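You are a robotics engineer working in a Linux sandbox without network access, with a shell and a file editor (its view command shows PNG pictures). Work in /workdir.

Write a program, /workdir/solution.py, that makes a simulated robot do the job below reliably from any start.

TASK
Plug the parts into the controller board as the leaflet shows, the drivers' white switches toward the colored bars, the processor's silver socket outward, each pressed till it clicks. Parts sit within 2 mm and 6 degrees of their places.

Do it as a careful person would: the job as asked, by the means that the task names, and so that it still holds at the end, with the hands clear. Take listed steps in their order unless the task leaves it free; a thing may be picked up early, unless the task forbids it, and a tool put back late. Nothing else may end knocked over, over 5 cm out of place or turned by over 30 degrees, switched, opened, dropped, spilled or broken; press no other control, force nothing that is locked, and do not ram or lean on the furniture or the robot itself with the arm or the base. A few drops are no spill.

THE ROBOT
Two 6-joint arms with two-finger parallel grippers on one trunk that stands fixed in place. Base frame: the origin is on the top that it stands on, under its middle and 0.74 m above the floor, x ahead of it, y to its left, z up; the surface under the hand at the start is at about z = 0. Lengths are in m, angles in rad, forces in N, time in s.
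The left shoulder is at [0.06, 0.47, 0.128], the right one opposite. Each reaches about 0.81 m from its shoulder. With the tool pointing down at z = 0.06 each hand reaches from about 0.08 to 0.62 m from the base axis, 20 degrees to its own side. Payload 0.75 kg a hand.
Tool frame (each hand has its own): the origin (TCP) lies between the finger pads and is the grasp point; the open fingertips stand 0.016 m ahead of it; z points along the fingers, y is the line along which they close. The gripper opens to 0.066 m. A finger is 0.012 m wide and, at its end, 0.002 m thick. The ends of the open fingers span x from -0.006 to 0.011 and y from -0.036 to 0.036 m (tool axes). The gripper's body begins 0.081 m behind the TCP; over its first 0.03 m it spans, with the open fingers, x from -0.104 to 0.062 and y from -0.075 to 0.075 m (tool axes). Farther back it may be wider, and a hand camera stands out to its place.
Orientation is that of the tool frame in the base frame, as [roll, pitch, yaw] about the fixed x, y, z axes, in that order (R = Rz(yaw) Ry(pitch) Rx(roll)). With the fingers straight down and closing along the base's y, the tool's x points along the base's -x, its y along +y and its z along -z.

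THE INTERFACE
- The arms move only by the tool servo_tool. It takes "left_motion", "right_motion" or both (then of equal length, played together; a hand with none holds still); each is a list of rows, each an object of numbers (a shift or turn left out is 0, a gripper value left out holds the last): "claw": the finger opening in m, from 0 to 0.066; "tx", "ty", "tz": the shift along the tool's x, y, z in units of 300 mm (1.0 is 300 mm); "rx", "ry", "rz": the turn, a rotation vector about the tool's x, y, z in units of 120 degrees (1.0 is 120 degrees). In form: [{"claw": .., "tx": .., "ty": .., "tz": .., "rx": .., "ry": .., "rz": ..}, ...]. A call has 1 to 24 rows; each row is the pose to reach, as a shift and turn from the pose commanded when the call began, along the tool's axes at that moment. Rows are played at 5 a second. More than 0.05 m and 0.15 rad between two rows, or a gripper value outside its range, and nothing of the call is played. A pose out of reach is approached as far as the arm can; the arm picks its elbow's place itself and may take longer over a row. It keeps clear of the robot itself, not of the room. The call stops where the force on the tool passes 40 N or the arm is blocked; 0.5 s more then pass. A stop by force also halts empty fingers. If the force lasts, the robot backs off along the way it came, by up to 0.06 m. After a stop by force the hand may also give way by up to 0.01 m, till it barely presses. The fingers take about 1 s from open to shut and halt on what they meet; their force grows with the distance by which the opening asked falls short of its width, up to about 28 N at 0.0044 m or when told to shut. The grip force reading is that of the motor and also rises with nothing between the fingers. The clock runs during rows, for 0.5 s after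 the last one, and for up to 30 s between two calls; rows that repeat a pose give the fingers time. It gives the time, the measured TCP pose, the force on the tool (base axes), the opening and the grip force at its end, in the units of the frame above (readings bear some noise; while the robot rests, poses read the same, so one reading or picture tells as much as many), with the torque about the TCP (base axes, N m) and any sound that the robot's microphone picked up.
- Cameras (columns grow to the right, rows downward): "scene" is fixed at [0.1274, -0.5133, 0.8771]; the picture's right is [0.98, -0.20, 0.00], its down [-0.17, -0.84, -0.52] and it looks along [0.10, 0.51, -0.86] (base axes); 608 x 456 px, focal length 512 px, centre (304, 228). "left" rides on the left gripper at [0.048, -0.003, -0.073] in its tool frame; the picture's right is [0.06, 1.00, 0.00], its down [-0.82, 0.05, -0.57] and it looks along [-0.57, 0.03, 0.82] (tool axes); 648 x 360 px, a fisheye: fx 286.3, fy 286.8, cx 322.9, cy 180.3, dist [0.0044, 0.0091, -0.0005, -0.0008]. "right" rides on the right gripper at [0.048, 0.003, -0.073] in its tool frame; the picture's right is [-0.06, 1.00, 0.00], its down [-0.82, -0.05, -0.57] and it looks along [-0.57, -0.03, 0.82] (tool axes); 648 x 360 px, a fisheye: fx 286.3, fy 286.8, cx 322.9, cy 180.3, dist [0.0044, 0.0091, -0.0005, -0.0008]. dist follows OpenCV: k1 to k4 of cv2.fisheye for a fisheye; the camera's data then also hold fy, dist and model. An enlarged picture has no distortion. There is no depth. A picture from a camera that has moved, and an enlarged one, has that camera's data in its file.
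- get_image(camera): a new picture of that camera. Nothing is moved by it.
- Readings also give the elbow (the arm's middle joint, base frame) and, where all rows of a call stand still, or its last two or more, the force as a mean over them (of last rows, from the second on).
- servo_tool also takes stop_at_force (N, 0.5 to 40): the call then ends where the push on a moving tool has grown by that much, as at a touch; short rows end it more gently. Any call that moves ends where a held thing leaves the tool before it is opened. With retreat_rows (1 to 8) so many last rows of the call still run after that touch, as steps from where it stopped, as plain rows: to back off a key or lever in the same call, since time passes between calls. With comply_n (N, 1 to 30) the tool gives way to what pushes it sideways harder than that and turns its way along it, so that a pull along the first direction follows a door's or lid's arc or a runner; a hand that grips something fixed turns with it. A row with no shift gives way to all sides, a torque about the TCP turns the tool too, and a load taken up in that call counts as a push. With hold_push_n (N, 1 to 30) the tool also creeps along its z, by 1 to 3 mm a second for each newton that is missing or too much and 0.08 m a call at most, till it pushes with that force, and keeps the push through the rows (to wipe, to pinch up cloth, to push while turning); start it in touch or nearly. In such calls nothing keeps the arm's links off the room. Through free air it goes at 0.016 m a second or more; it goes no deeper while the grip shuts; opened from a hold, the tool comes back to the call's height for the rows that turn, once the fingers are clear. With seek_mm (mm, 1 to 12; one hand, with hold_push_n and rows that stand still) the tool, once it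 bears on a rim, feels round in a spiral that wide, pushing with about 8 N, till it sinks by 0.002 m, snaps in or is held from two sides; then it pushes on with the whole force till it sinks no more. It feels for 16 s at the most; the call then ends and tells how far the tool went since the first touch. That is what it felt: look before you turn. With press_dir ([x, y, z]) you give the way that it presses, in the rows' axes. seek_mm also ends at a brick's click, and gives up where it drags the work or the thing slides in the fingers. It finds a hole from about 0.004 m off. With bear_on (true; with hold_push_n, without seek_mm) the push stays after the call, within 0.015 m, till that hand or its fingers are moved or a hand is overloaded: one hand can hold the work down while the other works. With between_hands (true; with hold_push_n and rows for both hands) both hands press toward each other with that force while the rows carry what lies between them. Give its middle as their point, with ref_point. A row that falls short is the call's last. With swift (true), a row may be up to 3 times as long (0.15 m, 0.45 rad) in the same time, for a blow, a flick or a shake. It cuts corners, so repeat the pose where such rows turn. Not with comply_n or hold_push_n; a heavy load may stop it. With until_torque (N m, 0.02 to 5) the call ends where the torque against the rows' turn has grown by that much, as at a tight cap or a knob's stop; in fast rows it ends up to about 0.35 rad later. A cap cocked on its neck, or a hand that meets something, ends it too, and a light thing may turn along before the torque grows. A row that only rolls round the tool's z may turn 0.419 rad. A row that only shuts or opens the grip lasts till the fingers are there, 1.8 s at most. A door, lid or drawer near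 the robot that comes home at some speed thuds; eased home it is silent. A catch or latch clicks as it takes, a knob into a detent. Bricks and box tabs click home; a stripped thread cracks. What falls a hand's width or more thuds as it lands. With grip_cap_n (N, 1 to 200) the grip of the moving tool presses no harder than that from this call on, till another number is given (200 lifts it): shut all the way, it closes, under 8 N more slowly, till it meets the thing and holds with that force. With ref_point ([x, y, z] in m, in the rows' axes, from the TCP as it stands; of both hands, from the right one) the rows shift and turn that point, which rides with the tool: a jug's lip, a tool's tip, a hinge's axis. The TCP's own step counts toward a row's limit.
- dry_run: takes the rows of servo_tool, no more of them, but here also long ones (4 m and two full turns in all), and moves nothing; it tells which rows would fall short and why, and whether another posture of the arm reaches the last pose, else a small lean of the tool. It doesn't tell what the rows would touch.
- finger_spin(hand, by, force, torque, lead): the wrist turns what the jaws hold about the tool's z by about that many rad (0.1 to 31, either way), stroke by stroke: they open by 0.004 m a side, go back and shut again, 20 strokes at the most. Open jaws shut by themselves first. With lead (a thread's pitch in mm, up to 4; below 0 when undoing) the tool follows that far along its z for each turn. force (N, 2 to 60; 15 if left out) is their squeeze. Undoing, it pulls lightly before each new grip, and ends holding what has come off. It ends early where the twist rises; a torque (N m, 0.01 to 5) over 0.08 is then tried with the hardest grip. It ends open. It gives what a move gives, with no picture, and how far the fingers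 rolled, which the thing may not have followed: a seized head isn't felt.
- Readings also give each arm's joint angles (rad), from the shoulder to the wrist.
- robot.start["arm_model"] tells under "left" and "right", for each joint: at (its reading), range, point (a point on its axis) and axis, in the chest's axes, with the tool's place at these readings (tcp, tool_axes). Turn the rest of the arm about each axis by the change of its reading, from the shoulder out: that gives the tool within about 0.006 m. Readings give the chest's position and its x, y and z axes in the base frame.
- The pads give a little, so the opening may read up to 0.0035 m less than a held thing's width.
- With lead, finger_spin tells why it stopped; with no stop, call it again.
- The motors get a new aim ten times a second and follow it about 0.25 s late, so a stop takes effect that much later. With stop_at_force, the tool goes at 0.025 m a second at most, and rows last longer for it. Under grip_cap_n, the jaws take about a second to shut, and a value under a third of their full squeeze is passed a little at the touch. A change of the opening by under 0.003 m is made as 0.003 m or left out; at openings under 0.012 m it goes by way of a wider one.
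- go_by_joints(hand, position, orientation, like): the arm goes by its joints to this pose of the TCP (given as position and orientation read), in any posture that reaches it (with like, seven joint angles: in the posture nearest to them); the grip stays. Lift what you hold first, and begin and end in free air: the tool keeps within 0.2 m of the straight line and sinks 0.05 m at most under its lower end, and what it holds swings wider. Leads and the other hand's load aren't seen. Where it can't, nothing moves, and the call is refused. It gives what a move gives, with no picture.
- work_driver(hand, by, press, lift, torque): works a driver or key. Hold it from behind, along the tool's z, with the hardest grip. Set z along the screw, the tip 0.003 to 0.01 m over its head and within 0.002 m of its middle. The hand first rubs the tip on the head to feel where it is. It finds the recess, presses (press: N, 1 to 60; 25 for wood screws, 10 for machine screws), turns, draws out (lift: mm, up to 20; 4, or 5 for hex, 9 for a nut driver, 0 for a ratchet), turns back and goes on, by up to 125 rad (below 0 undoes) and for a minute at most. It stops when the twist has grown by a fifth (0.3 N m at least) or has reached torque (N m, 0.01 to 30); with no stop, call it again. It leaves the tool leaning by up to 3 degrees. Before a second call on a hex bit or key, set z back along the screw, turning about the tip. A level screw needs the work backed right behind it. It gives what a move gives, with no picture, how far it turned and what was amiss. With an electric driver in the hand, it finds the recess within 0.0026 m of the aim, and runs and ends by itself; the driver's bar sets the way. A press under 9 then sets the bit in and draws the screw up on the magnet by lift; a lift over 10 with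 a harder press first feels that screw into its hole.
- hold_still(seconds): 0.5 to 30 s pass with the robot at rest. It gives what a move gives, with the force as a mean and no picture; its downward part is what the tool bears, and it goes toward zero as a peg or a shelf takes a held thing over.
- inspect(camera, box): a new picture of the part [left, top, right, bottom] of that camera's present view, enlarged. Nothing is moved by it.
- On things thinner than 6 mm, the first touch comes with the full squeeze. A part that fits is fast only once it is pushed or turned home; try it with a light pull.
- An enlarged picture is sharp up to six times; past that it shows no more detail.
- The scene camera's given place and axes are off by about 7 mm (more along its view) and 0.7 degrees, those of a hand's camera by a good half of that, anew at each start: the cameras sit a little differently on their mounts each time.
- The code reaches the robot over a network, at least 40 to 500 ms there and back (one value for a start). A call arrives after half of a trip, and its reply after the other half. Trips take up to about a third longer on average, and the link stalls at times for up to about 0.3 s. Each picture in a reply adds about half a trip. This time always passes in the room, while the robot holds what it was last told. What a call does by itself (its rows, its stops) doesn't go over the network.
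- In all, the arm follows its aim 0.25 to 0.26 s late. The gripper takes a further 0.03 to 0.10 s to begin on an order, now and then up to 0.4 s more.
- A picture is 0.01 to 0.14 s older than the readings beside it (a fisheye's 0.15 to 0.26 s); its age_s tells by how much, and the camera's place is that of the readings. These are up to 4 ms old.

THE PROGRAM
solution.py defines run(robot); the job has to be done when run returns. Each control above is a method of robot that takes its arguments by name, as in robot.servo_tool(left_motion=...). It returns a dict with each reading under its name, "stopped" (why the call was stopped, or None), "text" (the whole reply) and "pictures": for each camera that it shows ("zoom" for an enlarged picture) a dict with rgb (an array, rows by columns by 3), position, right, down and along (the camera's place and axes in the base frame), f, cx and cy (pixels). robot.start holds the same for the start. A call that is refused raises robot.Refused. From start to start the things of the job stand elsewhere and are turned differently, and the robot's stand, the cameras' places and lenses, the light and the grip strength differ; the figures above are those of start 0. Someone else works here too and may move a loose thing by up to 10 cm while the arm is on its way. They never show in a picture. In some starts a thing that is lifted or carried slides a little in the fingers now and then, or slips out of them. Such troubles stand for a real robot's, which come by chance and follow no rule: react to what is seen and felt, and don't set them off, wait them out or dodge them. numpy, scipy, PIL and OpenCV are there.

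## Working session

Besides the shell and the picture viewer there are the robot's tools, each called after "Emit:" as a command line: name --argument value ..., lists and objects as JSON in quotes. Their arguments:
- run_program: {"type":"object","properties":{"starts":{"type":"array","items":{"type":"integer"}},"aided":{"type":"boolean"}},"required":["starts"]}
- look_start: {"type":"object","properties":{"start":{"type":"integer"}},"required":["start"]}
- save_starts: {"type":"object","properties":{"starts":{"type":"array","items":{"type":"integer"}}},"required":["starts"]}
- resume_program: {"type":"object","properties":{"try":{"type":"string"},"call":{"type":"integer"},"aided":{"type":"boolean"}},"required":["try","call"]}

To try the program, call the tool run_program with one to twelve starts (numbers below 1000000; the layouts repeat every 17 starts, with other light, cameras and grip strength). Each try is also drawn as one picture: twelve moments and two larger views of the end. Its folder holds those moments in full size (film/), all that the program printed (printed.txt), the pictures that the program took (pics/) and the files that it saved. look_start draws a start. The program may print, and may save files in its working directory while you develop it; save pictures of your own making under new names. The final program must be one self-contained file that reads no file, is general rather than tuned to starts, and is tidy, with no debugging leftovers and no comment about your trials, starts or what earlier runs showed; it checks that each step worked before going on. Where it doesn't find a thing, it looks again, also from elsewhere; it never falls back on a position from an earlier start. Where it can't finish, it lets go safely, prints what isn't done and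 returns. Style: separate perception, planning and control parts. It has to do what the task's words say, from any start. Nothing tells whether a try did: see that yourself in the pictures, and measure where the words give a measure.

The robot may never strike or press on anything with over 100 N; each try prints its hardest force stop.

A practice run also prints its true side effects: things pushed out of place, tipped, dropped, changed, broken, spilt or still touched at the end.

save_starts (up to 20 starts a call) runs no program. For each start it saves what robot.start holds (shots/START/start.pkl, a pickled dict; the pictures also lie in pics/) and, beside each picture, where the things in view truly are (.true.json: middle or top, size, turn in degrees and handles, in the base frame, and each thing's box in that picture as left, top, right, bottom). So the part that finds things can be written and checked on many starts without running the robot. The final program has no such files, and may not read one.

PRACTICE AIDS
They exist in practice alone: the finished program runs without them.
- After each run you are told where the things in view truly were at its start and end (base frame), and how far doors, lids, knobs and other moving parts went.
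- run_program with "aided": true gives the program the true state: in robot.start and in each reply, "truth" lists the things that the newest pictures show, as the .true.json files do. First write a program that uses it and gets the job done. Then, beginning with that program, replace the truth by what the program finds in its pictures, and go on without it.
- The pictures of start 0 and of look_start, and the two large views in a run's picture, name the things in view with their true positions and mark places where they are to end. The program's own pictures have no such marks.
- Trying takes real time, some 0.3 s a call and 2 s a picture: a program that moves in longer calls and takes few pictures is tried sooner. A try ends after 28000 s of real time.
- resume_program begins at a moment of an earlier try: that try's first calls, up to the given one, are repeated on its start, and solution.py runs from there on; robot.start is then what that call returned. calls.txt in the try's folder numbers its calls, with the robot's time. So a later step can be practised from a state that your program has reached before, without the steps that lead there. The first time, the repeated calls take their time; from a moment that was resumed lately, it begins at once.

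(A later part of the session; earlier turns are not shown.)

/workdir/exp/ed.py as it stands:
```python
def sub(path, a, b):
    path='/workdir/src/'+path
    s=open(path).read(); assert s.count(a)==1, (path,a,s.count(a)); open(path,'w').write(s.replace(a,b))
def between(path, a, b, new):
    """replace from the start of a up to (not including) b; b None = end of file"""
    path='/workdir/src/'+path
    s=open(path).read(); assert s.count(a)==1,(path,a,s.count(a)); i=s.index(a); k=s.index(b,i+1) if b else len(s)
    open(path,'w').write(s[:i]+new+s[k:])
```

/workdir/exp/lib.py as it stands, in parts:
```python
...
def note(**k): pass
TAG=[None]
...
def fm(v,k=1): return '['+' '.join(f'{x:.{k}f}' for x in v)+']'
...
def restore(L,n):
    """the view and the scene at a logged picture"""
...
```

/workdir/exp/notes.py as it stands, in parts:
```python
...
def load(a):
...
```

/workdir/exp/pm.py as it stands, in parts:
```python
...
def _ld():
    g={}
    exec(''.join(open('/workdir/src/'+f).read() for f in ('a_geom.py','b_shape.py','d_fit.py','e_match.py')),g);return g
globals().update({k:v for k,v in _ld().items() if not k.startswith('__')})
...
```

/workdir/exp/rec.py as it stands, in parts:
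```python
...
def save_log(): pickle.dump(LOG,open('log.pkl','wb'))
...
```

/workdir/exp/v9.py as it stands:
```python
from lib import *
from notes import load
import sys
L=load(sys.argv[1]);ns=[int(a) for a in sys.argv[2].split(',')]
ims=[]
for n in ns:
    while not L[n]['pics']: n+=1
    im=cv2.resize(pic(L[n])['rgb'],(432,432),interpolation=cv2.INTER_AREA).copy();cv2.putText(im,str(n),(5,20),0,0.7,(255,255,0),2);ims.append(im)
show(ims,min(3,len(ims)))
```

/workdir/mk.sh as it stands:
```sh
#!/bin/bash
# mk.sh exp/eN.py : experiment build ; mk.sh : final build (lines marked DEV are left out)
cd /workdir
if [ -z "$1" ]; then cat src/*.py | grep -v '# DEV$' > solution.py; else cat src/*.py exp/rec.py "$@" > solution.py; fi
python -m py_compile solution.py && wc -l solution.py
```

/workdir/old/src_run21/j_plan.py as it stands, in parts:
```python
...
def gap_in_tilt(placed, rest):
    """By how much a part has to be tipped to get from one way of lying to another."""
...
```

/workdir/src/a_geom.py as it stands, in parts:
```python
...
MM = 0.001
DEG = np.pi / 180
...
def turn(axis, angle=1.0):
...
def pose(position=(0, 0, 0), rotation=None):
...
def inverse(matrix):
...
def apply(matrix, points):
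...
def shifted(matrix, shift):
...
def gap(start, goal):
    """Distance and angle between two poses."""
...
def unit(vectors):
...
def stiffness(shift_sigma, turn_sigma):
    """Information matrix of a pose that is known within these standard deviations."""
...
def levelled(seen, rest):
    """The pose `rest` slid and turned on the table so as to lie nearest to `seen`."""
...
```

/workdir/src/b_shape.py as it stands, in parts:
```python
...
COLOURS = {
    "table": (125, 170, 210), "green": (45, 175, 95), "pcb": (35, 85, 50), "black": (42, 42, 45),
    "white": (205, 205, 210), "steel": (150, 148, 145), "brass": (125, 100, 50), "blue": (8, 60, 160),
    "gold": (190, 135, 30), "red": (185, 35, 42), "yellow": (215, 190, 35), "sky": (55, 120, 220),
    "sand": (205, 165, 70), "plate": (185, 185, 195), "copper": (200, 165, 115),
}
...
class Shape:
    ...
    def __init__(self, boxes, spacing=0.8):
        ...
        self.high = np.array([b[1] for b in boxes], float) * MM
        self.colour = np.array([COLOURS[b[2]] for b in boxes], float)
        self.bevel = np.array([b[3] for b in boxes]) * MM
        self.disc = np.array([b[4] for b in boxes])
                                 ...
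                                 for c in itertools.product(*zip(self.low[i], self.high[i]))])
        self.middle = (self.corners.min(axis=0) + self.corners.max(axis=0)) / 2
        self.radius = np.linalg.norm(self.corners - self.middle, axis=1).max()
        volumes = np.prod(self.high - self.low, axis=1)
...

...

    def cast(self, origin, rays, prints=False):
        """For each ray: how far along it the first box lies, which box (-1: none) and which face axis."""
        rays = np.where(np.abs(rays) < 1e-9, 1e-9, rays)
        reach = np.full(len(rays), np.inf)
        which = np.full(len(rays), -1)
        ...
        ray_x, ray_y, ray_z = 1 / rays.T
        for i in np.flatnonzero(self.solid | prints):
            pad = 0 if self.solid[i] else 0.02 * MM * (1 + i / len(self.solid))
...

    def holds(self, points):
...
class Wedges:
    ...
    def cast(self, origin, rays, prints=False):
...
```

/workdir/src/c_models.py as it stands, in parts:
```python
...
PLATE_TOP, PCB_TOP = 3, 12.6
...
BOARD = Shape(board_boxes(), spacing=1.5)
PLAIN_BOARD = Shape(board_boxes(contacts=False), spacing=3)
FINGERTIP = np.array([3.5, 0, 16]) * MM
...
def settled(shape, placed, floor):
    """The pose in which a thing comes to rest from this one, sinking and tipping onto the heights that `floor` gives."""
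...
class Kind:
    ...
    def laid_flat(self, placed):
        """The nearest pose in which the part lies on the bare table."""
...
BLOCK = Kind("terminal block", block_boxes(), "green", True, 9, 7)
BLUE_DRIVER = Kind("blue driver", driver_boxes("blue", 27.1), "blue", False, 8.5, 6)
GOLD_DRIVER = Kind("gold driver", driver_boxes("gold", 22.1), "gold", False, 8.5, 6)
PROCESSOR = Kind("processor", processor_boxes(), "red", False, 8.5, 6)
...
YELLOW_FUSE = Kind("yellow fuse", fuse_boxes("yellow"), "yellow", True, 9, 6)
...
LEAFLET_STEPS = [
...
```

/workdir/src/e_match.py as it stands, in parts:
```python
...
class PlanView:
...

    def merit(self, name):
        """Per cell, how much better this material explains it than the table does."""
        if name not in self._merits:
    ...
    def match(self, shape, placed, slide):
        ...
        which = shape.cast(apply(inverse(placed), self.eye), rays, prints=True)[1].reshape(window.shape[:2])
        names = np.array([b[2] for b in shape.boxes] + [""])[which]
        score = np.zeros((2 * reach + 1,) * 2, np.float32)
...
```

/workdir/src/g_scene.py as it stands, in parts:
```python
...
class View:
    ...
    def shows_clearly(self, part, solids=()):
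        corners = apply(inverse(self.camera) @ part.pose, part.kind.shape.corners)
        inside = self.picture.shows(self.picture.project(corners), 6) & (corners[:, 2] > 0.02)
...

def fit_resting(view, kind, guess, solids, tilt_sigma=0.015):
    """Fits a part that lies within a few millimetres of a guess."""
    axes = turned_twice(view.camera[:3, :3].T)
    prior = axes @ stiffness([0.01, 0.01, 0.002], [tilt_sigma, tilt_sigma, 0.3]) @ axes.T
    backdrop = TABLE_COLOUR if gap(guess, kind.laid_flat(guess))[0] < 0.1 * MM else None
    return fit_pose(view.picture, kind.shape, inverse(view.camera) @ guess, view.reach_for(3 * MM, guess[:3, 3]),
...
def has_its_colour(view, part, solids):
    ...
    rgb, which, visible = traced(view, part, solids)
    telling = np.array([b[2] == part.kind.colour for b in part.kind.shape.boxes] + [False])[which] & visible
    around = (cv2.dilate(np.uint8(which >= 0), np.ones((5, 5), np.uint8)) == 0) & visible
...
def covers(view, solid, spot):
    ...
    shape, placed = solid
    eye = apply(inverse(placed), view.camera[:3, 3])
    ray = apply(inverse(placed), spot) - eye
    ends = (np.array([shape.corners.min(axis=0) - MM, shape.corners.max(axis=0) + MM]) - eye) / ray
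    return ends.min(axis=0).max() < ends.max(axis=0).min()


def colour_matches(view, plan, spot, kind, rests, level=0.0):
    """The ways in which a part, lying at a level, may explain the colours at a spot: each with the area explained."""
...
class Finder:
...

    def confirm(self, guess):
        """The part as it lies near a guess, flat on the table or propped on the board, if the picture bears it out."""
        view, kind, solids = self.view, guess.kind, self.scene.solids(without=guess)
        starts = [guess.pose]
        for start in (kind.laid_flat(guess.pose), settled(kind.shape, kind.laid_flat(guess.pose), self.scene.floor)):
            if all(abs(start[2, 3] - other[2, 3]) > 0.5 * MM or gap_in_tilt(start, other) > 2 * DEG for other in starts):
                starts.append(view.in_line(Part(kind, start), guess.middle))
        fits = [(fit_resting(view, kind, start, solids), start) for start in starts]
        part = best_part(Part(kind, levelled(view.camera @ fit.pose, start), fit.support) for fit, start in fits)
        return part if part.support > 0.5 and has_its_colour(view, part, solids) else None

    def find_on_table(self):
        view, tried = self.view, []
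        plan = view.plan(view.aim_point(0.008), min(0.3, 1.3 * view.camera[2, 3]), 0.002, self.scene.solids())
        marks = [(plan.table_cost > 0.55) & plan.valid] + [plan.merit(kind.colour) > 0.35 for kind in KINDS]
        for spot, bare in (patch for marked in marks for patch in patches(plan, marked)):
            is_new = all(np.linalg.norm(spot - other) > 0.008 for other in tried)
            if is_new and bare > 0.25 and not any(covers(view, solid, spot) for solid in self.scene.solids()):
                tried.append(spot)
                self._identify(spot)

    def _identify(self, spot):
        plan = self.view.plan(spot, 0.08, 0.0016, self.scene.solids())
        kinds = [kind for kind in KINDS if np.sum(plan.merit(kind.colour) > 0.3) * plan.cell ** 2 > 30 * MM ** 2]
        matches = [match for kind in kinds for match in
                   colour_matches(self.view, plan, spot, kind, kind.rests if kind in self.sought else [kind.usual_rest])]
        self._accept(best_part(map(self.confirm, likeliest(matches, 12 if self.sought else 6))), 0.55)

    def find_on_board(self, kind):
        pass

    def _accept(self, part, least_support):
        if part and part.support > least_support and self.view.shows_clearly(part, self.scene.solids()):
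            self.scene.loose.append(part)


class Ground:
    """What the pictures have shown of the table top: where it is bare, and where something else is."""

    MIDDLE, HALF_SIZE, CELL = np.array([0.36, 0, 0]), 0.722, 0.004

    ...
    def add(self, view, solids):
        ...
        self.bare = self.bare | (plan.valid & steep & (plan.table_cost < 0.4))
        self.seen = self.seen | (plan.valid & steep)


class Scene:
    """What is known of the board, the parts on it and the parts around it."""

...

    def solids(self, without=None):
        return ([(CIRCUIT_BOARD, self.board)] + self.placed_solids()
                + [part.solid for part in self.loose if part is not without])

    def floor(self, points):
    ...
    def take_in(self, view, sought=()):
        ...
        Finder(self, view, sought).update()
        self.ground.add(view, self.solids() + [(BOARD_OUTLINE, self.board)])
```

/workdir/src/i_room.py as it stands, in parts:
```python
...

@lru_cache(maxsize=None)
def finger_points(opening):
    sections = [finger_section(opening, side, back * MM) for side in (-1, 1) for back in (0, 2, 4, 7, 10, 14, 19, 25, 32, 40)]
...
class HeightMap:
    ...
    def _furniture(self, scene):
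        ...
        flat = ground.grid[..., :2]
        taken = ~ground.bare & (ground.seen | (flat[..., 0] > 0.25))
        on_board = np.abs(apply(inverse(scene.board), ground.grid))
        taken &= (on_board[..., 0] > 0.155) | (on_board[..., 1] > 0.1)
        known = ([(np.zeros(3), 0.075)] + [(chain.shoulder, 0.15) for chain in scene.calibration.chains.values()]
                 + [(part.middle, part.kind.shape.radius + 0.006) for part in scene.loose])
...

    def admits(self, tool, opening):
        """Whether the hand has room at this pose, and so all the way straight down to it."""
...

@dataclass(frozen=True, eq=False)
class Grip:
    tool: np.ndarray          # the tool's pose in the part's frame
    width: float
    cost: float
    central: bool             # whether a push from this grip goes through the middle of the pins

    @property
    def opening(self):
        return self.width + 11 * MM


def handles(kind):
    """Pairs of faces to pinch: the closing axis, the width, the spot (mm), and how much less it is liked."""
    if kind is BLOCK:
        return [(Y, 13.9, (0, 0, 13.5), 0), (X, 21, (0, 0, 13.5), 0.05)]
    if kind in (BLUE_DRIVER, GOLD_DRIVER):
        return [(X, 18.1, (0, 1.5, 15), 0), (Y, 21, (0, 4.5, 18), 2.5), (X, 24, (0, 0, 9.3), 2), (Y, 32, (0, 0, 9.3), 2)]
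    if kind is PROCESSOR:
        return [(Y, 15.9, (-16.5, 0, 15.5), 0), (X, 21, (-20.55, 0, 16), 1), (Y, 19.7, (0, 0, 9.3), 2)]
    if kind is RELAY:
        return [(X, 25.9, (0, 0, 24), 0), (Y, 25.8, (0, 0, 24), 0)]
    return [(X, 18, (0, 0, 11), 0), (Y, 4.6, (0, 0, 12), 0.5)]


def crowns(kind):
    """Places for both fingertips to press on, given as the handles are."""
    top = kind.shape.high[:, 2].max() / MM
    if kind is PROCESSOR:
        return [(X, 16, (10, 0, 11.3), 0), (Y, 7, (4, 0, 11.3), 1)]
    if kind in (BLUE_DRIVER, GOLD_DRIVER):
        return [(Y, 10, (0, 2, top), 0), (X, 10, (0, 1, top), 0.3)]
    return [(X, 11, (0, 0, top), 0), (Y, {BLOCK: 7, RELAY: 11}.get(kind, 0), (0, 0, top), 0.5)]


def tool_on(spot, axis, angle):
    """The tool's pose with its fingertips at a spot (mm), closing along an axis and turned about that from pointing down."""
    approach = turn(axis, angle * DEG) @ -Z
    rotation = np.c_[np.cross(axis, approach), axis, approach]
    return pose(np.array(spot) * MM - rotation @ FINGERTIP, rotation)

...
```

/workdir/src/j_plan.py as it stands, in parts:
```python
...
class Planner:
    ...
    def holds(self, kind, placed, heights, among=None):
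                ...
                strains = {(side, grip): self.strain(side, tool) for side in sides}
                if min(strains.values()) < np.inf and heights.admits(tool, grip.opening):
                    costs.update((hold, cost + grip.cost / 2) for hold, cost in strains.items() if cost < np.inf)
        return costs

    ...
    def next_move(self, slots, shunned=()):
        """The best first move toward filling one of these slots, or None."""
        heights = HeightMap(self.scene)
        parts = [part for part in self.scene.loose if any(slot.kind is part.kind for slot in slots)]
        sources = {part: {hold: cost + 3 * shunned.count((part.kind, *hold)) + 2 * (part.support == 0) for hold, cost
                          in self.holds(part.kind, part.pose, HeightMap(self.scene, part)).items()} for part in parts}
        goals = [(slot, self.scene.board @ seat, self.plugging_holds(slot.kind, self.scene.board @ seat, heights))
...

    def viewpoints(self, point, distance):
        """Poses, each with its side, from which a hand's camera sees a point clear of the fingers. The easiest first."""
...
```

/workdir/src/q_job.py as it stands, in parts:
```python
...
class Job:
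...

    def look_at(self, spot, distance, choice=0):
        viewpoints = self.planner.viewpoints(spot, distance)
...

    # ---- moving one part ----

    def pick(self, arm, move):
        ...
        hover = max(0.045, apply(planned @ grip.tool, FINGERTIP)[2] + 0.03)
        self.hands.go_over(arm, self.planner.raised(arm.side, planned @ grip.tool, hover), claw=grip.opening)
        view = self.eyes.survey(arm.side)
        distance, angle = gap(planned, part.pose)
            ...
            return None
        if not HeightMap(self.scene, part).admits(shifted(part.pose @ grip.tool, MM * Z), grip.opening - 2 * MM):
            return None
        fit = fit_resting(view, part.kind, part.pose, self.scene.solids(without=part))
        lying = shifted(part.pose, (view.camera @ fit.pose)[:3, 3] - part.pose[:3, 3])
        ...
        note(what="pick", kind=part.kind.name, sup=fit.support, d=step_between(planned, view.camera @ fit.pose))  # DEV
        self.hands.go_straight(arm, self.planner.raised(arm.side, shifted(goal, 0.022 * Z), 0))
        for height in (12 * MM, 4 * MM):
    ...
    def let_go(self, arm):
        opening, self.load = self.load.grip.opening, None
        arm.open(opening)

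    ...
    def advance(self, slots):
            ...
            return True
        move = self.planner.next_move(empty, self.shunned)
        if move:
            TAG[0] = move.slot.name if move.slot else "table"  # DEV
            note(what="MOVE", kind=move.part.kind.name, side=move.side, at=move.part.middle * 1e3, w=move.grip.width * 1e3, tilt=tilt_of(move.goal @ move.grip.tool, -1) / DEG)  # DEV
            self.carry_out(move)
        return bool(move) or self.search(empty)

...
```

```bash
cd /workdir/exp; cat > /tmp/e4.py <<'EOF'
from ed import *
# --- perception
sub('g_scene.py','''    def solids(self, without=None):
        return ([(CIRCUIT_BOARD, self.board)] + self.placed_solids()
                + [part.solid for part in self.loose if part is not without])
''','''    def solids(self, without=None, board=PLAIN_BOARD):
        return [(board, self.board)] + self.placed_solids() + [part.solid for part in self.loose if part is not without]
''')
sub('g_scene.py','self.ground.add(view, self.solids() + [(BOARD_OUTLINE, self.board)])','self.ground.add(view, self.solids(board=BOARD_OUTLINE))')
between('g_scene.py','    def confirm(self, guess):','class Ground:','''    def confirm(self, guess):
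        """The part as it lies near a guess, flat on the table or propped on the board, if the picture bears it out."""
        view, kind, solids = self.view, guess.kind, self.scene.solids(without=guess)
        flat, starts = kind.laid_flat(guess.pose), [guess.pose]
        inward = unit((self.scene.board[:3, 3] - guess.middle) * (1, 1, 0))
        for start in [flat] + [settled(kind.shape, shifted(flat, inward * shift), self.scene.floor) for shift in (0, 3 * MM)]:
            if all(abs(start[2, 3] - other[2, 3]) > 0.5 * MM or gap_in_tilt(start, other) > 2 * DEG for other in starts):
                starts.append(view.in_line(Part(kind, start), guess.middle))
        fits = [(fit_resting(view, kind, start, solids), start) for start in starts]
        part = best_part(Part(kind, levelled(view.camera @ fit.pose, start), fit.support) for fit, start in fits)
        return part if part.support > 0.5 and has_its_colour(view, part, solids) else None

    def find_on_table(self):
        view, tried = self.view, []
        plan = view.plan(view.aim_point(0.008), min(0.3, 1.3 * view.camera[2, 3]), 0.002, self.scene.solids(board=CIRCUIT_BOARD))
        marks = [(plan.table_cost > 0.55) & plan.valid] + [plan.merit(kind.colour) > 0.35 for kind in KINDS]
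        for spot, bare in (patch for marked in marks for patch in patches(plan, marked)):
            known = self.scene.solids(board=CIRCUIT_BOARD)
            is_new = all(np.linalg.norm(spot - other) > 0.008 for other in tried)
            if is_new and bare > 0.25 and not any(covers(view, solid, spot) for solid in known):
                tried.append(spot)
                self._identify(spot, view.plan(spot, 0.08, 0.0016, known))

    def _identify(self, spot, plan):
        kinds = [kind for kind in KINDS if np.sum(plan.merit(kind.colour) > 0.3) * plan.cell ** 2 > 30 * MM ** 2]
        matches = [match for kind in kinds for match in
                   colour_matches(self.view, plan, spot, kind, kind.rests if kind in self.sought else [kind.usual_rest])]
        self._accept(best_part(map(self.confirm, likeliest(matches, 12 if self.sought else 6))), 0.55)

    def find_on_board(self, kind):
        view, scene = self.view, self.scene
        plan = view.plan(view.aim_point(0.018), 0.8 * view.camera[2, 3], 0.0012, [part.solid for part in scene.loose])
        plan.discount([(BOARD, scene.board)] + scene.placed_solids())
        for spot, _ in patches(plan, plan.merit(kind.colour) > 0.4):
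            if covers(view, (BOARD_OUTLINE, scene.board), spot) and not any(covers(view, part.solid, spot) for part in scene.loose):
                guesses = likeliest(colour_matches(view, plan, spot, kind, kind.rests, PCB_TOP * MM), 16)
                self._accept(best_part(map(self._tumbled, guesses)), 0.6)

    def _tumbled(self, guess):
        """The part as it has come to rest among the sockets near a guess, if the picture bears it out."""
        view, kind, solids = self.view, guess.kind, self.scene.solids()
        starts = [guess.pose, view.in_line(Part(kind, settled(kind.shape, guess.pose, self.scene.floor)), guess.middle)]
        fit = best_of(*(fit_resting(view, kind, start, solids, loose=True) for start in starts))
        part = Part(kind, view.camera @ fit.pose, fit.support)
        return part if part.support > 0.5 and has_its_colour(view, part, solids) else None

    def _accept(self, part, least_support):
        if part and part.support > least_support and self.view.shows_clearly(part, self.scene.solids()):
            self.scene.loose.append(part)


''')
sub('g_scene.py','''def fit_resting(view, kind, guess, solids, tilt_sigma=0.015):
    """Fits a part that lies within a few millimetres of a guess."""
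    axes = turned_twice(view.camera[:3, :3].T)
    prior = axes @ stiffness([0.01, 0.01, 0.002], [tilt_sigma, tilt_sigma, 0.3]) @ axes.T
''','''def fit_resting(view, kind, guess, solids, loose=False):
    """Fits a part that lies within a few millimetres of a guess, whose height and tilt are sure unless they are loose."""
    axes = turned_twice(view.camera[:3, :3].T)
    height, tilt = (0.004, 0.25) if loose else (0.002, 0.015)
    prior = axes @ stiffness([0.01, 0.01, height], [tilt, tilt, 0.3]) @ axes.T
''')
sub('e_match.py','''    def merit(self, name):
        """Per cell, how much better this material explains it than the table does."""''','''    def discount(self, solids):
        """Lets the colours of these known things, where they show, count as well explained as the table's."""
        rays = self.grid.reshape(-1, 3) - self.eye
        nearest, names = np.full(len(rays), np.inf), np.full(len(rays), "table", object)
        for shape, placed in solids:
            reach, which, _ = shape.cast(apply(inverse(placed), self.eye), rays @ placed[:3, :3], prints=True)
            names[reach < nearest] = shape.names[which[reach < nearest]]
            nearest = np.minimum(nearest, reach)
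        for name in set(names):
            region = cv2.dilate(np.uint8(names == name).reshape(self.valid.shape), np.ones((3, 3), np.uint8)) > 0
            self.table_cost[region] = np.minimum(self.table_cost[region], colour_cost(self.rgb[region], name))

    def merit(self, name):
        """Per cell, how much better this material explains it than the table does."""''')
sub('e_match.py','names = np.array([b[2] for b in shape.boxes] + [""])[which]','names = shape.names[which]')
sub('g_scene.py','telling = np.array([b[2] == part.kind.colour for b in part.kind.shape.boxes] + [False])[which] & visible','telling = (part.kind.shape.names[which] == part.kind.colour) & visible')
sub('b_shape.py','''        self.colour = np.array([COLOURS[b[2]] for b in boxes], float)
''','''        self.names = np.array([b[2] for b in boxes] + [""])       # the last one stands for no box
        self.colour = np.array([COLOURS[b[2]] for b in boxes], float)
''')
# --- grips
sub('i_room.py','''    def admits(self, tool, opening):''','''    def opening_for(self, tool, width):
        """The opening with which the fingers can come down around something of this width, or None."""
        return next((width + margin for margin in MARGINS if self.admits(tool, width + margin)), None)

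    def admits(self, tool, opening):''')
sub('i_room.py','''@lru_cache(maxsize=None)
def finger_points''','''MARGINS = np.array([11, 8, 6]) * MM       # by how much the fingers open beyond a part, the best first


@lru_cache(maxsize=None)
def finger_points''')
between('i_room.py','@dataclass(frozen=True, eq=False)\nclass Grip:',None,'''@dataclass(frozen=True, eq=False)
class Grip:
    tool: np.ndarray          # the tool's pose in the part's frame
    width: float
    cost: float
    central: bool             # whether a push from this grip goes through the middle of the pins


def pinches(axis, width, spot, cost, angles=range(0, 360, 10), short=0.0):
    """The grips that close along an axis on a spot, or short of it (all in mm), coming from these angles about the axis."""
    grips = []
    for angle, closing in itertools.product(angles, (axis, -axis)):
        approach = turn(closing, angle * DEG) @ (Y if axis[2] else -Z)
        rotation = np.c_[np.cross(closing, approach), closing, approach]
        tool = pose((np.array(spot) - short * approach) * MM - rotation @ FINGERTIP, rotation)
        grips.append(Grip(tool, width * MM, cost, np.hypot(*spot[:2]) < 5))
    return grips


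@lru_cache(maxsize=None)
def grips_for(kind):
    """All grips, from every side, in which the fingers touch the part at their tips alone."""
    if kind is BLOCK:
        handles = [(Y, 13.9, (0, 0, 13.5), 0), (X, 21, (0, 0, 13.5), 0.05)]
    elif kind in (BLUE_DRIVER, GOLD_DRIVER):
        handles = [(X, 18.1, (0, 1.5, 15), 0), (Y, 21, (0, 4.5, 18), 2.5), (X, 24, (0, 0, 9.3), 2), (Y, 32, (0, 0, 9.3), 2)]
    elif kind is PROCESSOR:
        handles = [(Y, 15.9, (-16.5, 0, 15.5), 0), (X, 21, (-20.55, 0, 16), 1), (Y, 19.7, (0, 0, 9.3), 2)]
    elif kind is RELAY:
        handles = [(X, 25.9, (0, 0, 24), 0), (Y, 25.8, (0, 0, 24), 0)]
    else:
        handles = [(X, 18, (0, 0, 11), 0), (X, 18, (0, 0, 11), 0.32, range(-60, 61, 10), 3.2), (Y, 4.6, (0, 0, 12), 0.5)]
        handles += [(Z, 19.1, (x, 0, 9.55), 4 + abs(x) / 5, (-10, 0, 10, 170, 180, 190), -1.1) for x in (-4, 0, 4)]
    return [grip for handle in handles for grip in pinches(*handle)
            if not kind.shape.holds(apply(grip.tool @ pose(MM * Z), finger_points(grip.width + 1.5 * MM)))]


def presses_for(kind):
    """The ways for both fingertips to press on a part from above."""
    top = kind.shape.high[:, 2].max() / MM
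    if kind is PROCESSOR:
        crowns = [(X, 16, (10, 0, 11.3), 0), (Y, 7, (4, 0, 11.3), 1)]
    elif kind in (BLUE_DRIVER, GOLD_DRIVER):
        crowns = [(Y, 10, (0, 2, top), 0), (X, 10, (0, 1, top), 0.3)]
    else:
        crowns = [(X, 11, (0, 0, top), 0), (Y, {BLOCK: 7, RELAY: 11}.get(kind, 0), (0, 0, top), 0.5)]
    return [press for crown in crowns for press in pinches(*crown, range(-30, 31, 10))]
''')
sub('j_plan.py','''                if min(strains.values()) < np.inf and heights.admits(tool, grip.opening):
                    costs.update((hold, cost + grip.cost / 2) for hold, cost in strains.items() if cost < np.inf)
''','''                opening = min(strains.values()) < np.inf and heights.opening_for(tool, grip.width)
                if opening:
                    extra = grip.cost / 2 + (grip.width + MARGINS[0] - opening) / (2 * MM)
                    costs.update((hold, cost + extra) for hold, cost in strains.items() if cost < np.inf)
''')
sub('j_plan.py','''        heights = HeightMap(self.scene)
        parts = [part for part in self.scene.loose if any(slot.kind is part.kind for slot in slots)]
''','''        parts = [part for part in self.scene.loose if any(slot.kind is part.kind for slot in slots)]
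        slots, heights = [slot for slot in slots if any(slot.kind is part.kind for part in parts)], HeightMap(self.scene)
''')
sub('j_plan.py','''    def viewpoints(self, point, distance):''','''    def hiding_places(self):
        """Spots all over the table, first those where bare table borders on what is unknown."""
        ground = self.scene.ground
        known = ground.bare | ~ground.is_off(self.scene.board)
        share = cv2.blur(np.float32(known), (30, 30))[::28, ::28].ravel()
        spots = ground.grid[::28, ::28].reshape(-1, 3)
        within = (spots[:, 0] > 0.05) & (spots[:, 0] < 0.7) & (np.abs(spots[:, 1]) < 0.6) & (share > 0.1)
        return list(spots[within][np.argsort(share[within])])

    def viewpoints(self, point, distance):''')
sub('g_scene.py','''        self.seen = self.seen | (plan.valid & steep)
''','''        self.seen = self.seen | (plan.valid & steep)

    def is_off(self, board):
        return np.any(np.abs(apply(inverse(board), self.grid))[..., :2] > (0.155, 0.1), axis=-1)
''')
sub('i_room.py','''        taken = ~ground.bare & (ground.seen | (flat[..., 0] > 0.25))
        on_board = np.abs(apply(inverse(scene.board), ground.grid))
        taken &= (on_board[..., 0] > 0.155) | (on_board[..., 1] > 0.1)
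''','''        taken = ~ground.bare & (ground.seen | (flat[..., 0] > 0.25)) & ground.is_off(scene.board)
''')
# --- job
between('q_job.py','    def look_at(self, spot, distance, choice=0):','    # ---- moving one part','''    def look_at(self, spot, distance, choice, sought):
        viewpoints = self.planner.viewpoints(spot, distance)
        viewpoints.sort(key=lambda viewpoint: viewpoint[0] != self.hands.working)
        if viewpoints:
            side, tool = viewpoints[choice % len(viewpoints)]
            self.hands.go_over(self.hands.take(side), tool, claw=0.066)
            self.eyes.survey(side, sought)

    def search(self, slots):
        """Looks where parts for these slots were last seen, and then all over. Gives the first move that this allows, or None."""
        kinds = {slot.kind for slot in slots}
        traces = [part for part in self.scene.loose + self.scene.lost[::-1] if part.kind in kinds][:3]
        self.scene.lost = [part for part in self.scene.lost if part.kind not in kinds]
        looks = [(part.middle * (1, 1, 0), distance, choice) for choice, distance in enumerate((0.18, 0.26, 0.22)) for part in traces]
        looks += [(spot, distance, choice) for choice, distance in ((0, 0.25), (3, 0.19)) for spot in self.planner.hiding_places()]
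        for look in looks:
            note(what="SEARCH", at=look[0] * 1e3)  # DEV
            self.look_at(*look, kinds)
            move = self.planner.next_move(slots, self.shunned)
            if move:
                return move
        return None

''')
sub('q_job.py','''        self.hands.go_over(arm, self.planner.raised(arm.side, planned @ grip.tool, hover), claw=grip.opening)
''','''        self.hands.go_over(arm, self.planner.raised(arm.side, planned @ grip.tool, hover), claw=grip.width + MARGINS[0])
''')
sub('q_job.py','''        if not HeightMap(self.scene, part).admits(shifted(part.pose @ grip.tool, MM * Z), grip.opening - 2 * MM):
            return None
''','''        opening = HeightMap(self.scene, part).opening_for(shifted(part.pose @ grip.tool, MM * Z), grip.width)
        if not opening:
            return None
''')
sub('q_job.py','self.planner.raised(arm.side, shifted(goal, 0.022 * Z), 0))','self.planner.raised(arm.side, shifted(goal, 0.022 * Z), 0), claw=opening)')
sub('q_job.py','''        opening, self.load = self.load.grip.opening, None
        arm.open(opening)''','''        opening, self.load = self.load.grip.width + MARGINS[1], None
        arm.open(opening)''')
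sub('q_job.py','''        move = self.planner.next_move(empty, self.shunned)
        if move:
            TAG''','''        move = self.planner.next_move(empty, self.shunned) or self.search(empty)
        if move:
            TAG''')
sub('q_job.py','return bool(move) or self.search(empty)','return move is not None')
EOF
PYTHONPATH=. python /tmp/e4.py; grep -n "opening" ../src/q_job.py ../src/j_plan.py ../src/p_plug.py | cut -c1-170
cat >> lib.py <<'EOF'
def restore_ground(L,sc,upto):
    """rebuilds the ground of a restored scene from the logged survey pictures"""
    for e in L[:upto]:
        if 'state' in e and e['kw']['box']==[162,0,486,180]:
            v,s=restore(L,e['n']);sc.ground.add(v,(s if s.loose else sc).solids(board=BOARD_OUTLINE))
EOF
cat > w6.py <<'EOF'
from lib import *
from notes import load
import time
for run,n in (('21:215',421),('21:218',431),('21:219',389),('21:219',399),('21:211',432)):
    L=load(run);v,sc=restore(L,n);first=restore(L,[e['n'] for e in L if 'state' in e and e['n']>42][0])[1];restore_ground(L,first,60);sc.ground=first.ground
    t0=time.time();sc.take_in(v);t1=time.time()
    slots=[s for s in LEAFLET_STEPS[4] if s not in sc.placed];P=Planner(sc)
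    for p in sc.loose:
        if 'fuse' in p.kind.name:
            H=HeightMap(sc,p);h=P.holds(p.kind,p.pose,H)
            print(run,n,p.kind.name,fm(p.middle*1e3),'%.2f'%p.support,len(h),[(s,round(g.width*1e3,1),round(c,1),round(np.degrees(tilt_of(p.pose@g.tool,-1))),round((H.opening_for(p.pose@g.tool,g.width)-g.width)*1e3)) for (s,g),c in sorted(h.items(),key=lambda x:x[1])[:5]])
    m=P.next_move(slots);print('   move',m and (m.part.kind.name,m.side,m.grip.width,m.slot and m.slot.name,round(m.cost,1)),'%.1f %.1f'%(t1-t0,time.time()-t1),len(P.hiding_places()))
EOF
python w6.py 2>&1 | sed 's/np.float64//g'
```

```text
../src/q_job.py:88:        opening = HeightMap(self.scene, part).opening_for(shifted(part.pose @ grip.tool, MM * Z), grip.width)
../src/q_job.py:89:        if not opening:
../src/q_job.py:95:        self.hands.go_straight(arm, self.planner.raised(arm.side, shifted(goal, 0.022 * Z), 0), claw=opening)
../src/q_job.py:156:        side, tool, opening = choice
../src/q_job.py:158:        self.hands.go_over(arm, shifted(tool, 0.02 * Z), claw=opening)
../src/q_job.py:180:        opening, self.load = self.load.grip.width + MARGINS[1], None
../src/q_job.py:181:        arm.open(opening)
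../src/j_plan.py:77:                opening = min(strains.values()) < np.inf and heights.opening_for(tool, grip.width)
../src/j_plan.py:78:                if opening:
../src/j_plan.py:79:                    extra = grip.cost / 2 + (grip.width + MARGINS[0] - opening) / (2 * MM)
../src/j_plan.py:144:        """The side, the pose and the opening for pressing straight down on the part that stands in a slot, or None."""
21:215 421 red fuse [429.7 125.4 2.4] 1.00 0 []
   move None 6.7 0.2 54
21:218 431 red fuse [261.4 -95.2 4.0] 0.92 31 [('right', 18.0, (0.6), 13, 11), ('right', 18.0, (1.9), 8, 8), ('right', 18.0, (1.9), 8, 8), ('right', 18.0, (2.1), 13, 8), ('right', 19.1, (2.4), 8, 11)]
   move ('red fuse', 'right', 0.018000000000000002, None, (14.6)) 1.6 0.6 55
21:219 389 red fuse [301.7 217.1 3.0] 0.76 2 [('left', 19.1, (2.9), 10, 11), ('left', 19.1, (2.9), 10, 11)]
   move ('red fuse', 'left', 0.019100000000000002, None, (20.7)) 6.9 0.3 55
21:219 399 red fuse [298.7 217.5 3.0] 0.88 2 [('left', 19.1, (2.9), 10, 11), ('left', 19.1, (4.4), 10, 8)]
   move ('red fuse', 'left', 0.019100000000000002, None, (20.7)) 3.0 0.3 55
21:211 432 yellow fuse [444.8 74.8 2.4] 0.77 26 [('left', 18.0, (1.8), 2, 8), ('left', 18.0, (1.8), 2, 8), ('left', 18.0, (2.1), 12, 8), ('left', 18.0, (2.1), 8, 8), ('left', 18.0, (2.1), 12, 8)]
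   move ('yellow fuse', 'left', 0.018000000000000002, None, (15.6)) 3.9 0.7 55
```

```bash
cd /workdir/exp; cat > /tmp/e5.py <<'EOF'
from ed import *
sub('g_scene.py','corners = apply(inverse(self.camera) @ part.pose, part.kind.shape.corners)','corners = apply(inverse(self.camera) @ shifted(part.pose, PLATE_TOP * MM * Z), part.kind.shape.corners)')
EOF
PYTHONPATH=. python /tmp/e5.py; python w6.py 2>&1 | sed 's/np.float64//g' | head -2; cat > w7.py <<'EOF'
from lib import *
from notes import load
import cProfile,pstats
L=load('21:219');v,sc=restore(L,389)
cProfile.run('sc.take_in(v)','/tmp/p');pstats.Stats('/tmp/p').sort_stats('cumtime').print_stats(14)
EOF
python w7.py | cut -c1-130 | tail -18; uptime
```

```text
21:215 421 red fuse [429.4 125.8 4.3] 0.93 7 [('left', 19.1, (2.2), 2, 11), ('left', 19.1, (2.2), 2, 11), ('left', 19.1, (2.4), 9, 11), ('left', 19.1, (2.5), 9, 11), ('left', 19.1, (2.9), 9, 11)]
   move ('red fuse', 'left', 0.019100000000000002, None, (18.2)) 6.9 0.5 54

   ncalls  tottime  percall  cumtime  percall filename:lineno(function)
     8893    4.407    0.000    5.904    0.001 <string>:174(cast)
       83    0.003    0.000    4.660    0.056 <string>:871(fit_resting)
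       83    0.069    0.001    4.596    0.055 <string>:553(fit_pose)
      249    0.032    0.000    3.877    0.016 <string>:471(__init__)
      259    0.031    0.000    2.850    0.011 <string>:458(hidden_by)
      218    0.026    0.000    2.274    0.010 <string>:1076(floor)
      262    0.005    0.000    0.987    0.004 <string>:934(colour_matches)
      480    0.072    0.000    0.937    0.002 <string>:650(match)
      249    0.133    0.001    0.445    0.002 <string>:503(_search)
      249    0.030    0.000    0.409    0.002 <string>:489(_contrast)


 10:42:23 up  4:38,  0 users,  load average: 0.72, 0.30, 0.65
```

```bash
cd /workdir/exp; cat > /tmp/e6.py <<'EOF'
from ed import *
sub('b_shape.py','''    def cast(self, origin, rays, prints=False):
        """For each ray: how far along it the first box lies, which box (-1: none) and which face axis."""
        rays = np.where(np.abs(rays) < 1e-9, 1e-9, rays)
''','''    def bars(self, origin, rays):
        """Which of these rays pass through the box that encloses the whole shape."""
        ends = (self.bounds[:, None] - origin) / np.where(rays == 0, 1e-9, rays)
        return ends.min(axis=0).max(axis=1) < ends.max(axis=0).min(axis=1)

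    def cast(self, origin, rays, prints=False):
        """For each ray: how far along it the first box lies, which box (-1: none) and which face axis."""
        rays = np.where(np.abs(rays) < 1e-9, 1e-9, rays)
''')
sub('b_shape.py','for i in np.flatnonzero(self.solid | prints):','for i in np.flatnonzero((self.solid | prints) & self.bars(origin, rays).any()):')
sub('b_shape.py','''        self.middle = (self.corners.min(axis=0) + self.corners.max(axis=0)) / 2
''','''        self.bounds = np.array([self.corners.min(axis=0) - MM, self.corners.max(axis=0) + MM])
        self.middle = self.bounds.mean(axis=0)
''')
between('g_scene.py','''    eye = apply(inverse(placed), view.camera[:3, 3])
    ray =''','def colour_matches','''    eye = apply(inverse(placed), view.camera[:3, 3])
    return shape.bars(eye, apply(inverse(placed), [spot]) - eye)[0]


''')
EOF
PYTHONPATH=. python /tmp/e6.py; python w7.py | cut -c1-130 | grep -E "function calls"; cat > w8.py <<'EOF'
from lib import *
from notes import load
import time
L=load('20:103');ims=[]
for n in [e['n'] for e in L if 'state' in e and 505<e['n']<530]:
    v,sc=restore(L,n);t0=time.time();k=len(sc.loose);Finder(sc,v,[YELLOW_FUSE]).find_on_board(YELLOW_FUSE)
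    t=[(x['centre'],x['tilt']) for x in L[n]['truth'] if x['name']=='yellow fuse']
    print(n,'%.1fs'%(time.time()-t0),t,[(fm(p.middle*1e3),'%.2f'%p.support,round(np.degrees(tilt_of(p.pose)))) for p in sc.loose[k:]])
EOF
python w8.py
```

```text
         2422105 function calls (2420752 primitive calls) in 5.915 seconds
510 1.4s [([0.359, -0.171, 0.015], 87)] [('[361.7 -166.2 16.5]', '0.96', 88)]
512 1.7s [([0.359, -0.171, 0.015], 87)] [('[362.0 -166.3 16.1]', '0.89', 83)]
514 1.5s [([0.359, -0.171, 0.015], 87)] [('[362.1 -166.3 15.6]', '0.96', 84)]
518 1.3s [([0.359, -0.171, 0.015], 87)] []
520 2.0s [([0.359, -0.171, 0.015], 87)] []
522 1.0s [([0.359, -0.171, 0.015], 87)] []
524 0.5s [([0.359, -0.171, 0.015], 87)] []
526 1.3s [([0.359, -0.171, 0.015], 87)] []
528 1.8s [([0.359, -0.171, 0.015], 87)] []
```

```bash
cd /workdir/exp; cat > /tmp/e7.py <<'EOF'
from ed import *
between('g_scene.py','''        flat, starts = kind.laid_flat(guess.pose), [guess.pose]''','''        return part if part.support > 0.5 and has_its_colour(view, part, solids) else None

    def find_on_table''','''        flat, starts = kind.laid_flat(guess.pose), [guess.pose]
        fits = [fit_resting(view, kind, guess.pose, solids)]
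        if fits[0].support < 0.4:
            return None
        inward = unit((self.scene.board[:3, 3] - guess.middle) * (1, 1, 0))
        for start in [flat] + [settled(kind.shape, shifted(flat, inward * shift), self.scene.floor) for shift in (0, 3 * MM)]:
            if all(abs(start[2, 3] - other[2, 3]) > 0.5 * MM or gap_in_tilt(start, other) > 2 * DEG for other in starts):
                starts.append(view.in_line(Part(kind, start), guess.middle))
                fits.append(fit_resting(view, kind, starts[-1], solids))
        part = best_part(Part(kind, levelled(view.camera @ fit.pose, start), fit.support) for fit, start in zip(fits, starts))
''')
EOF
PYTHONPATH=. python /tmp/e7.py; python w7.py | cut -c1-130 | grep -E "function calls"; cat jt.py | head -20; python jt.py 21:211 168-178
```

```text
         985171 function calls (984864 primitive calls) in 2.684 seconds
from lib import *
from notes import load
import sys
L=with_readings(load(sys.argv[1]));side=sys.argv[2];lo,hi=map(int,sys.argv[3].split('-'))
ch=Chain(L[0]['arm_model'][side],np.array(L[0]['chest position']))
cmd=rpose(L[0],side);ref=None
for e in L[1:hi+1]:
    kw=e['kw']
    if e['call']=='go_by_joints' and kw['hand']==side: cmd=pose(kw['position'],Rotation.from_euler('xyz',kw['orientation']).as_matrix())
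    rows=kw.get(side+'_motion')
    if rows:
        r=rows[-1];cmd=cmd@pose(np.array([r['tx'],r['ty'],r['tz']])*0.3,turn(np.array([r['rx'],r['ry'],r['rz']])*120*DEG))
        if e.get('stopped'): cmd=rpose(e,side)
    if e['n']>=lo and rows:
        m=rpose(e,side)
        if ref is None: ref=rpose(L[hi]['R'],side);qr=ch.angles(ref)
        print(e['n'],len(rows),'pos',fm((m[:3,3]-ref[:3,3])*1e3),'cmd',fm((ch.angles(cmd)-qr)*1e3,0),'meas',fm((ch.angles(m)-qr)*1e3,0),'F',fm(e[side+'_force'],0))
print(fm(qr,2))Traceback (most recent call last):
  File "/workdir/exp/jt.py", line 4, in <module>
    L=with_readings(load(sys.argv[1]));side=sys.argv[2];lo,hi=map(int,sys.argv[3].split('-'))
                                                                      ~~~~~~~~^^^
IndexError: list index out of range
```

```bash
cd /workdir/exp; python jt.py 21:211 right 168-177; rm -f ../tmp/a.png; python v9.py 21:211 168,185
```

```text
169 4 pos [0.6 3.8 26.6] cmd [-1 42 -90 -7 77 18] meas [5 -9 -106 -6 89 18] F [15 15 1]
170 5 pos [1.7 2.5 17.4] cmd [-1 42 -56 -7 44 5] meas [2 -7 -71 -5 57 13] F [15 17 -1]
171 5 pos [1.2 1.2 9.9] cmd [-1 44 -27 -7 14 -0] meas [2 9 -15 -6 13 1] F [7 7 -2]
172 7 pos [2.3 3.0 5.4] cmd [7 10 -39 -3 4 11] meas [2 1 -14 -3 -3 2] F [-8 -8 0]
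173 4 pos [2.3 3.1 5.2] cmd [7 8 -41 -3 10 11] meas [2 0 -15 -3 -3 2] F [-1 -1 1]
174 4 pos [0.8 2.6 3.7] cmd [7 7 -43 -3 14 11] meas [3 -4 -20 -2 7 3] F [-7 -8 -0]
175 7 pos [2.0 2.8 8.1] cmd [-1 37 -43 -3 14 11] meas [3 -3 -32 -6 16 13] F [8 8 -3]
176 4 pos [-0.2 0.8 6.2] cmd [-1 38 -27 -4 12 2] meas [3 1 -19 -5 19 2] F [4 6 -2]
177 7 pos [0.0 0.0 0.0] cmd [-1 8 -27 -4 8 2] meas [0 0 0 0 0 0] F [-9 -7 -0]
[0.79 0.38 0.45 0.08 1.36 2.43]
```

View /workdir/tmp/a.png

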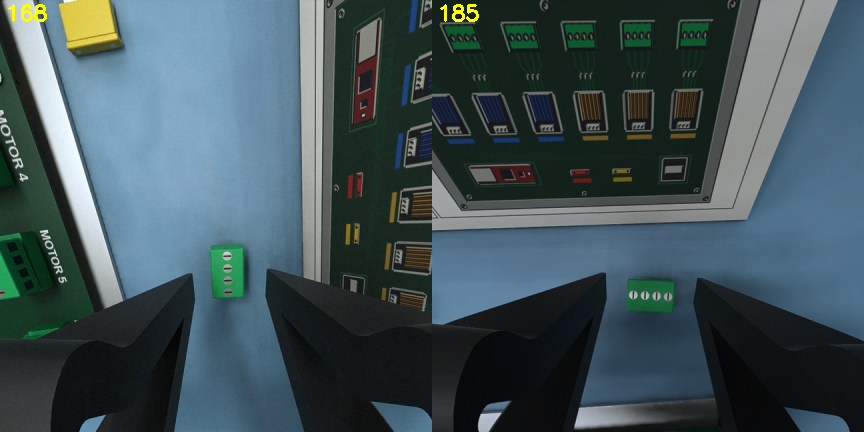

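```bash
cd /workdir; cat > exp/drop.py <<'EOF'
# dev lab: the fingers are opened now and then in mid-carry, to test the recovery
_travel=Arm.travel
DROP=dict(rng=None,p=0.14)
def _dropping(self,waypoints,claw=None,stride=0.03):
    rng=DROP['rng']
    if self.held_width and len(waypoints)>=3 and rng.random()<DROP['p']:
        way=[self.angles]+waypoints[:-1]
        lengths=np.cumsum([0]+[gap(self.chain.forward(a),self.chain.forward(b))[0] for a,b in zip(way,way[1:])])
        at=rng.uniform(0.01,0.06) if rng.random()<0.4 else rng.uniform(0.05,1)*lengths[-1]
        k=min(np.searchsorted(lengths,at),len(way)-1);share=np.clip((at-lengths[k-1])/max(lengths[k]-lengths[k-1],1e-6),0,1)
        _travel(self,way[1:k]+[way[k-1]+share*(way[k]-way[k-1])],claw,stride)
        note(what='DROP',at=apply(self.tool,FINGERTIP)*1e3)
        self._play([self.command]*3,self.held_width+0.008);self._play([self.command]*5,0.0)
        return
    _travel(self,waypoints,claw,stride)
Arm.travel=_dropping
def run(robot):
    DROP['rng']=np.random.default_rng(int(abs(np.sum(robot.start['left_joint angles']))*1e6)+int(robot.start['pictures']['left']['rgb'].sum()))
    try: Job(robot).do()
    finally: save_log()
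EOF
./mk.sh exp/drop.py
```

```text
2281 solution.py
```

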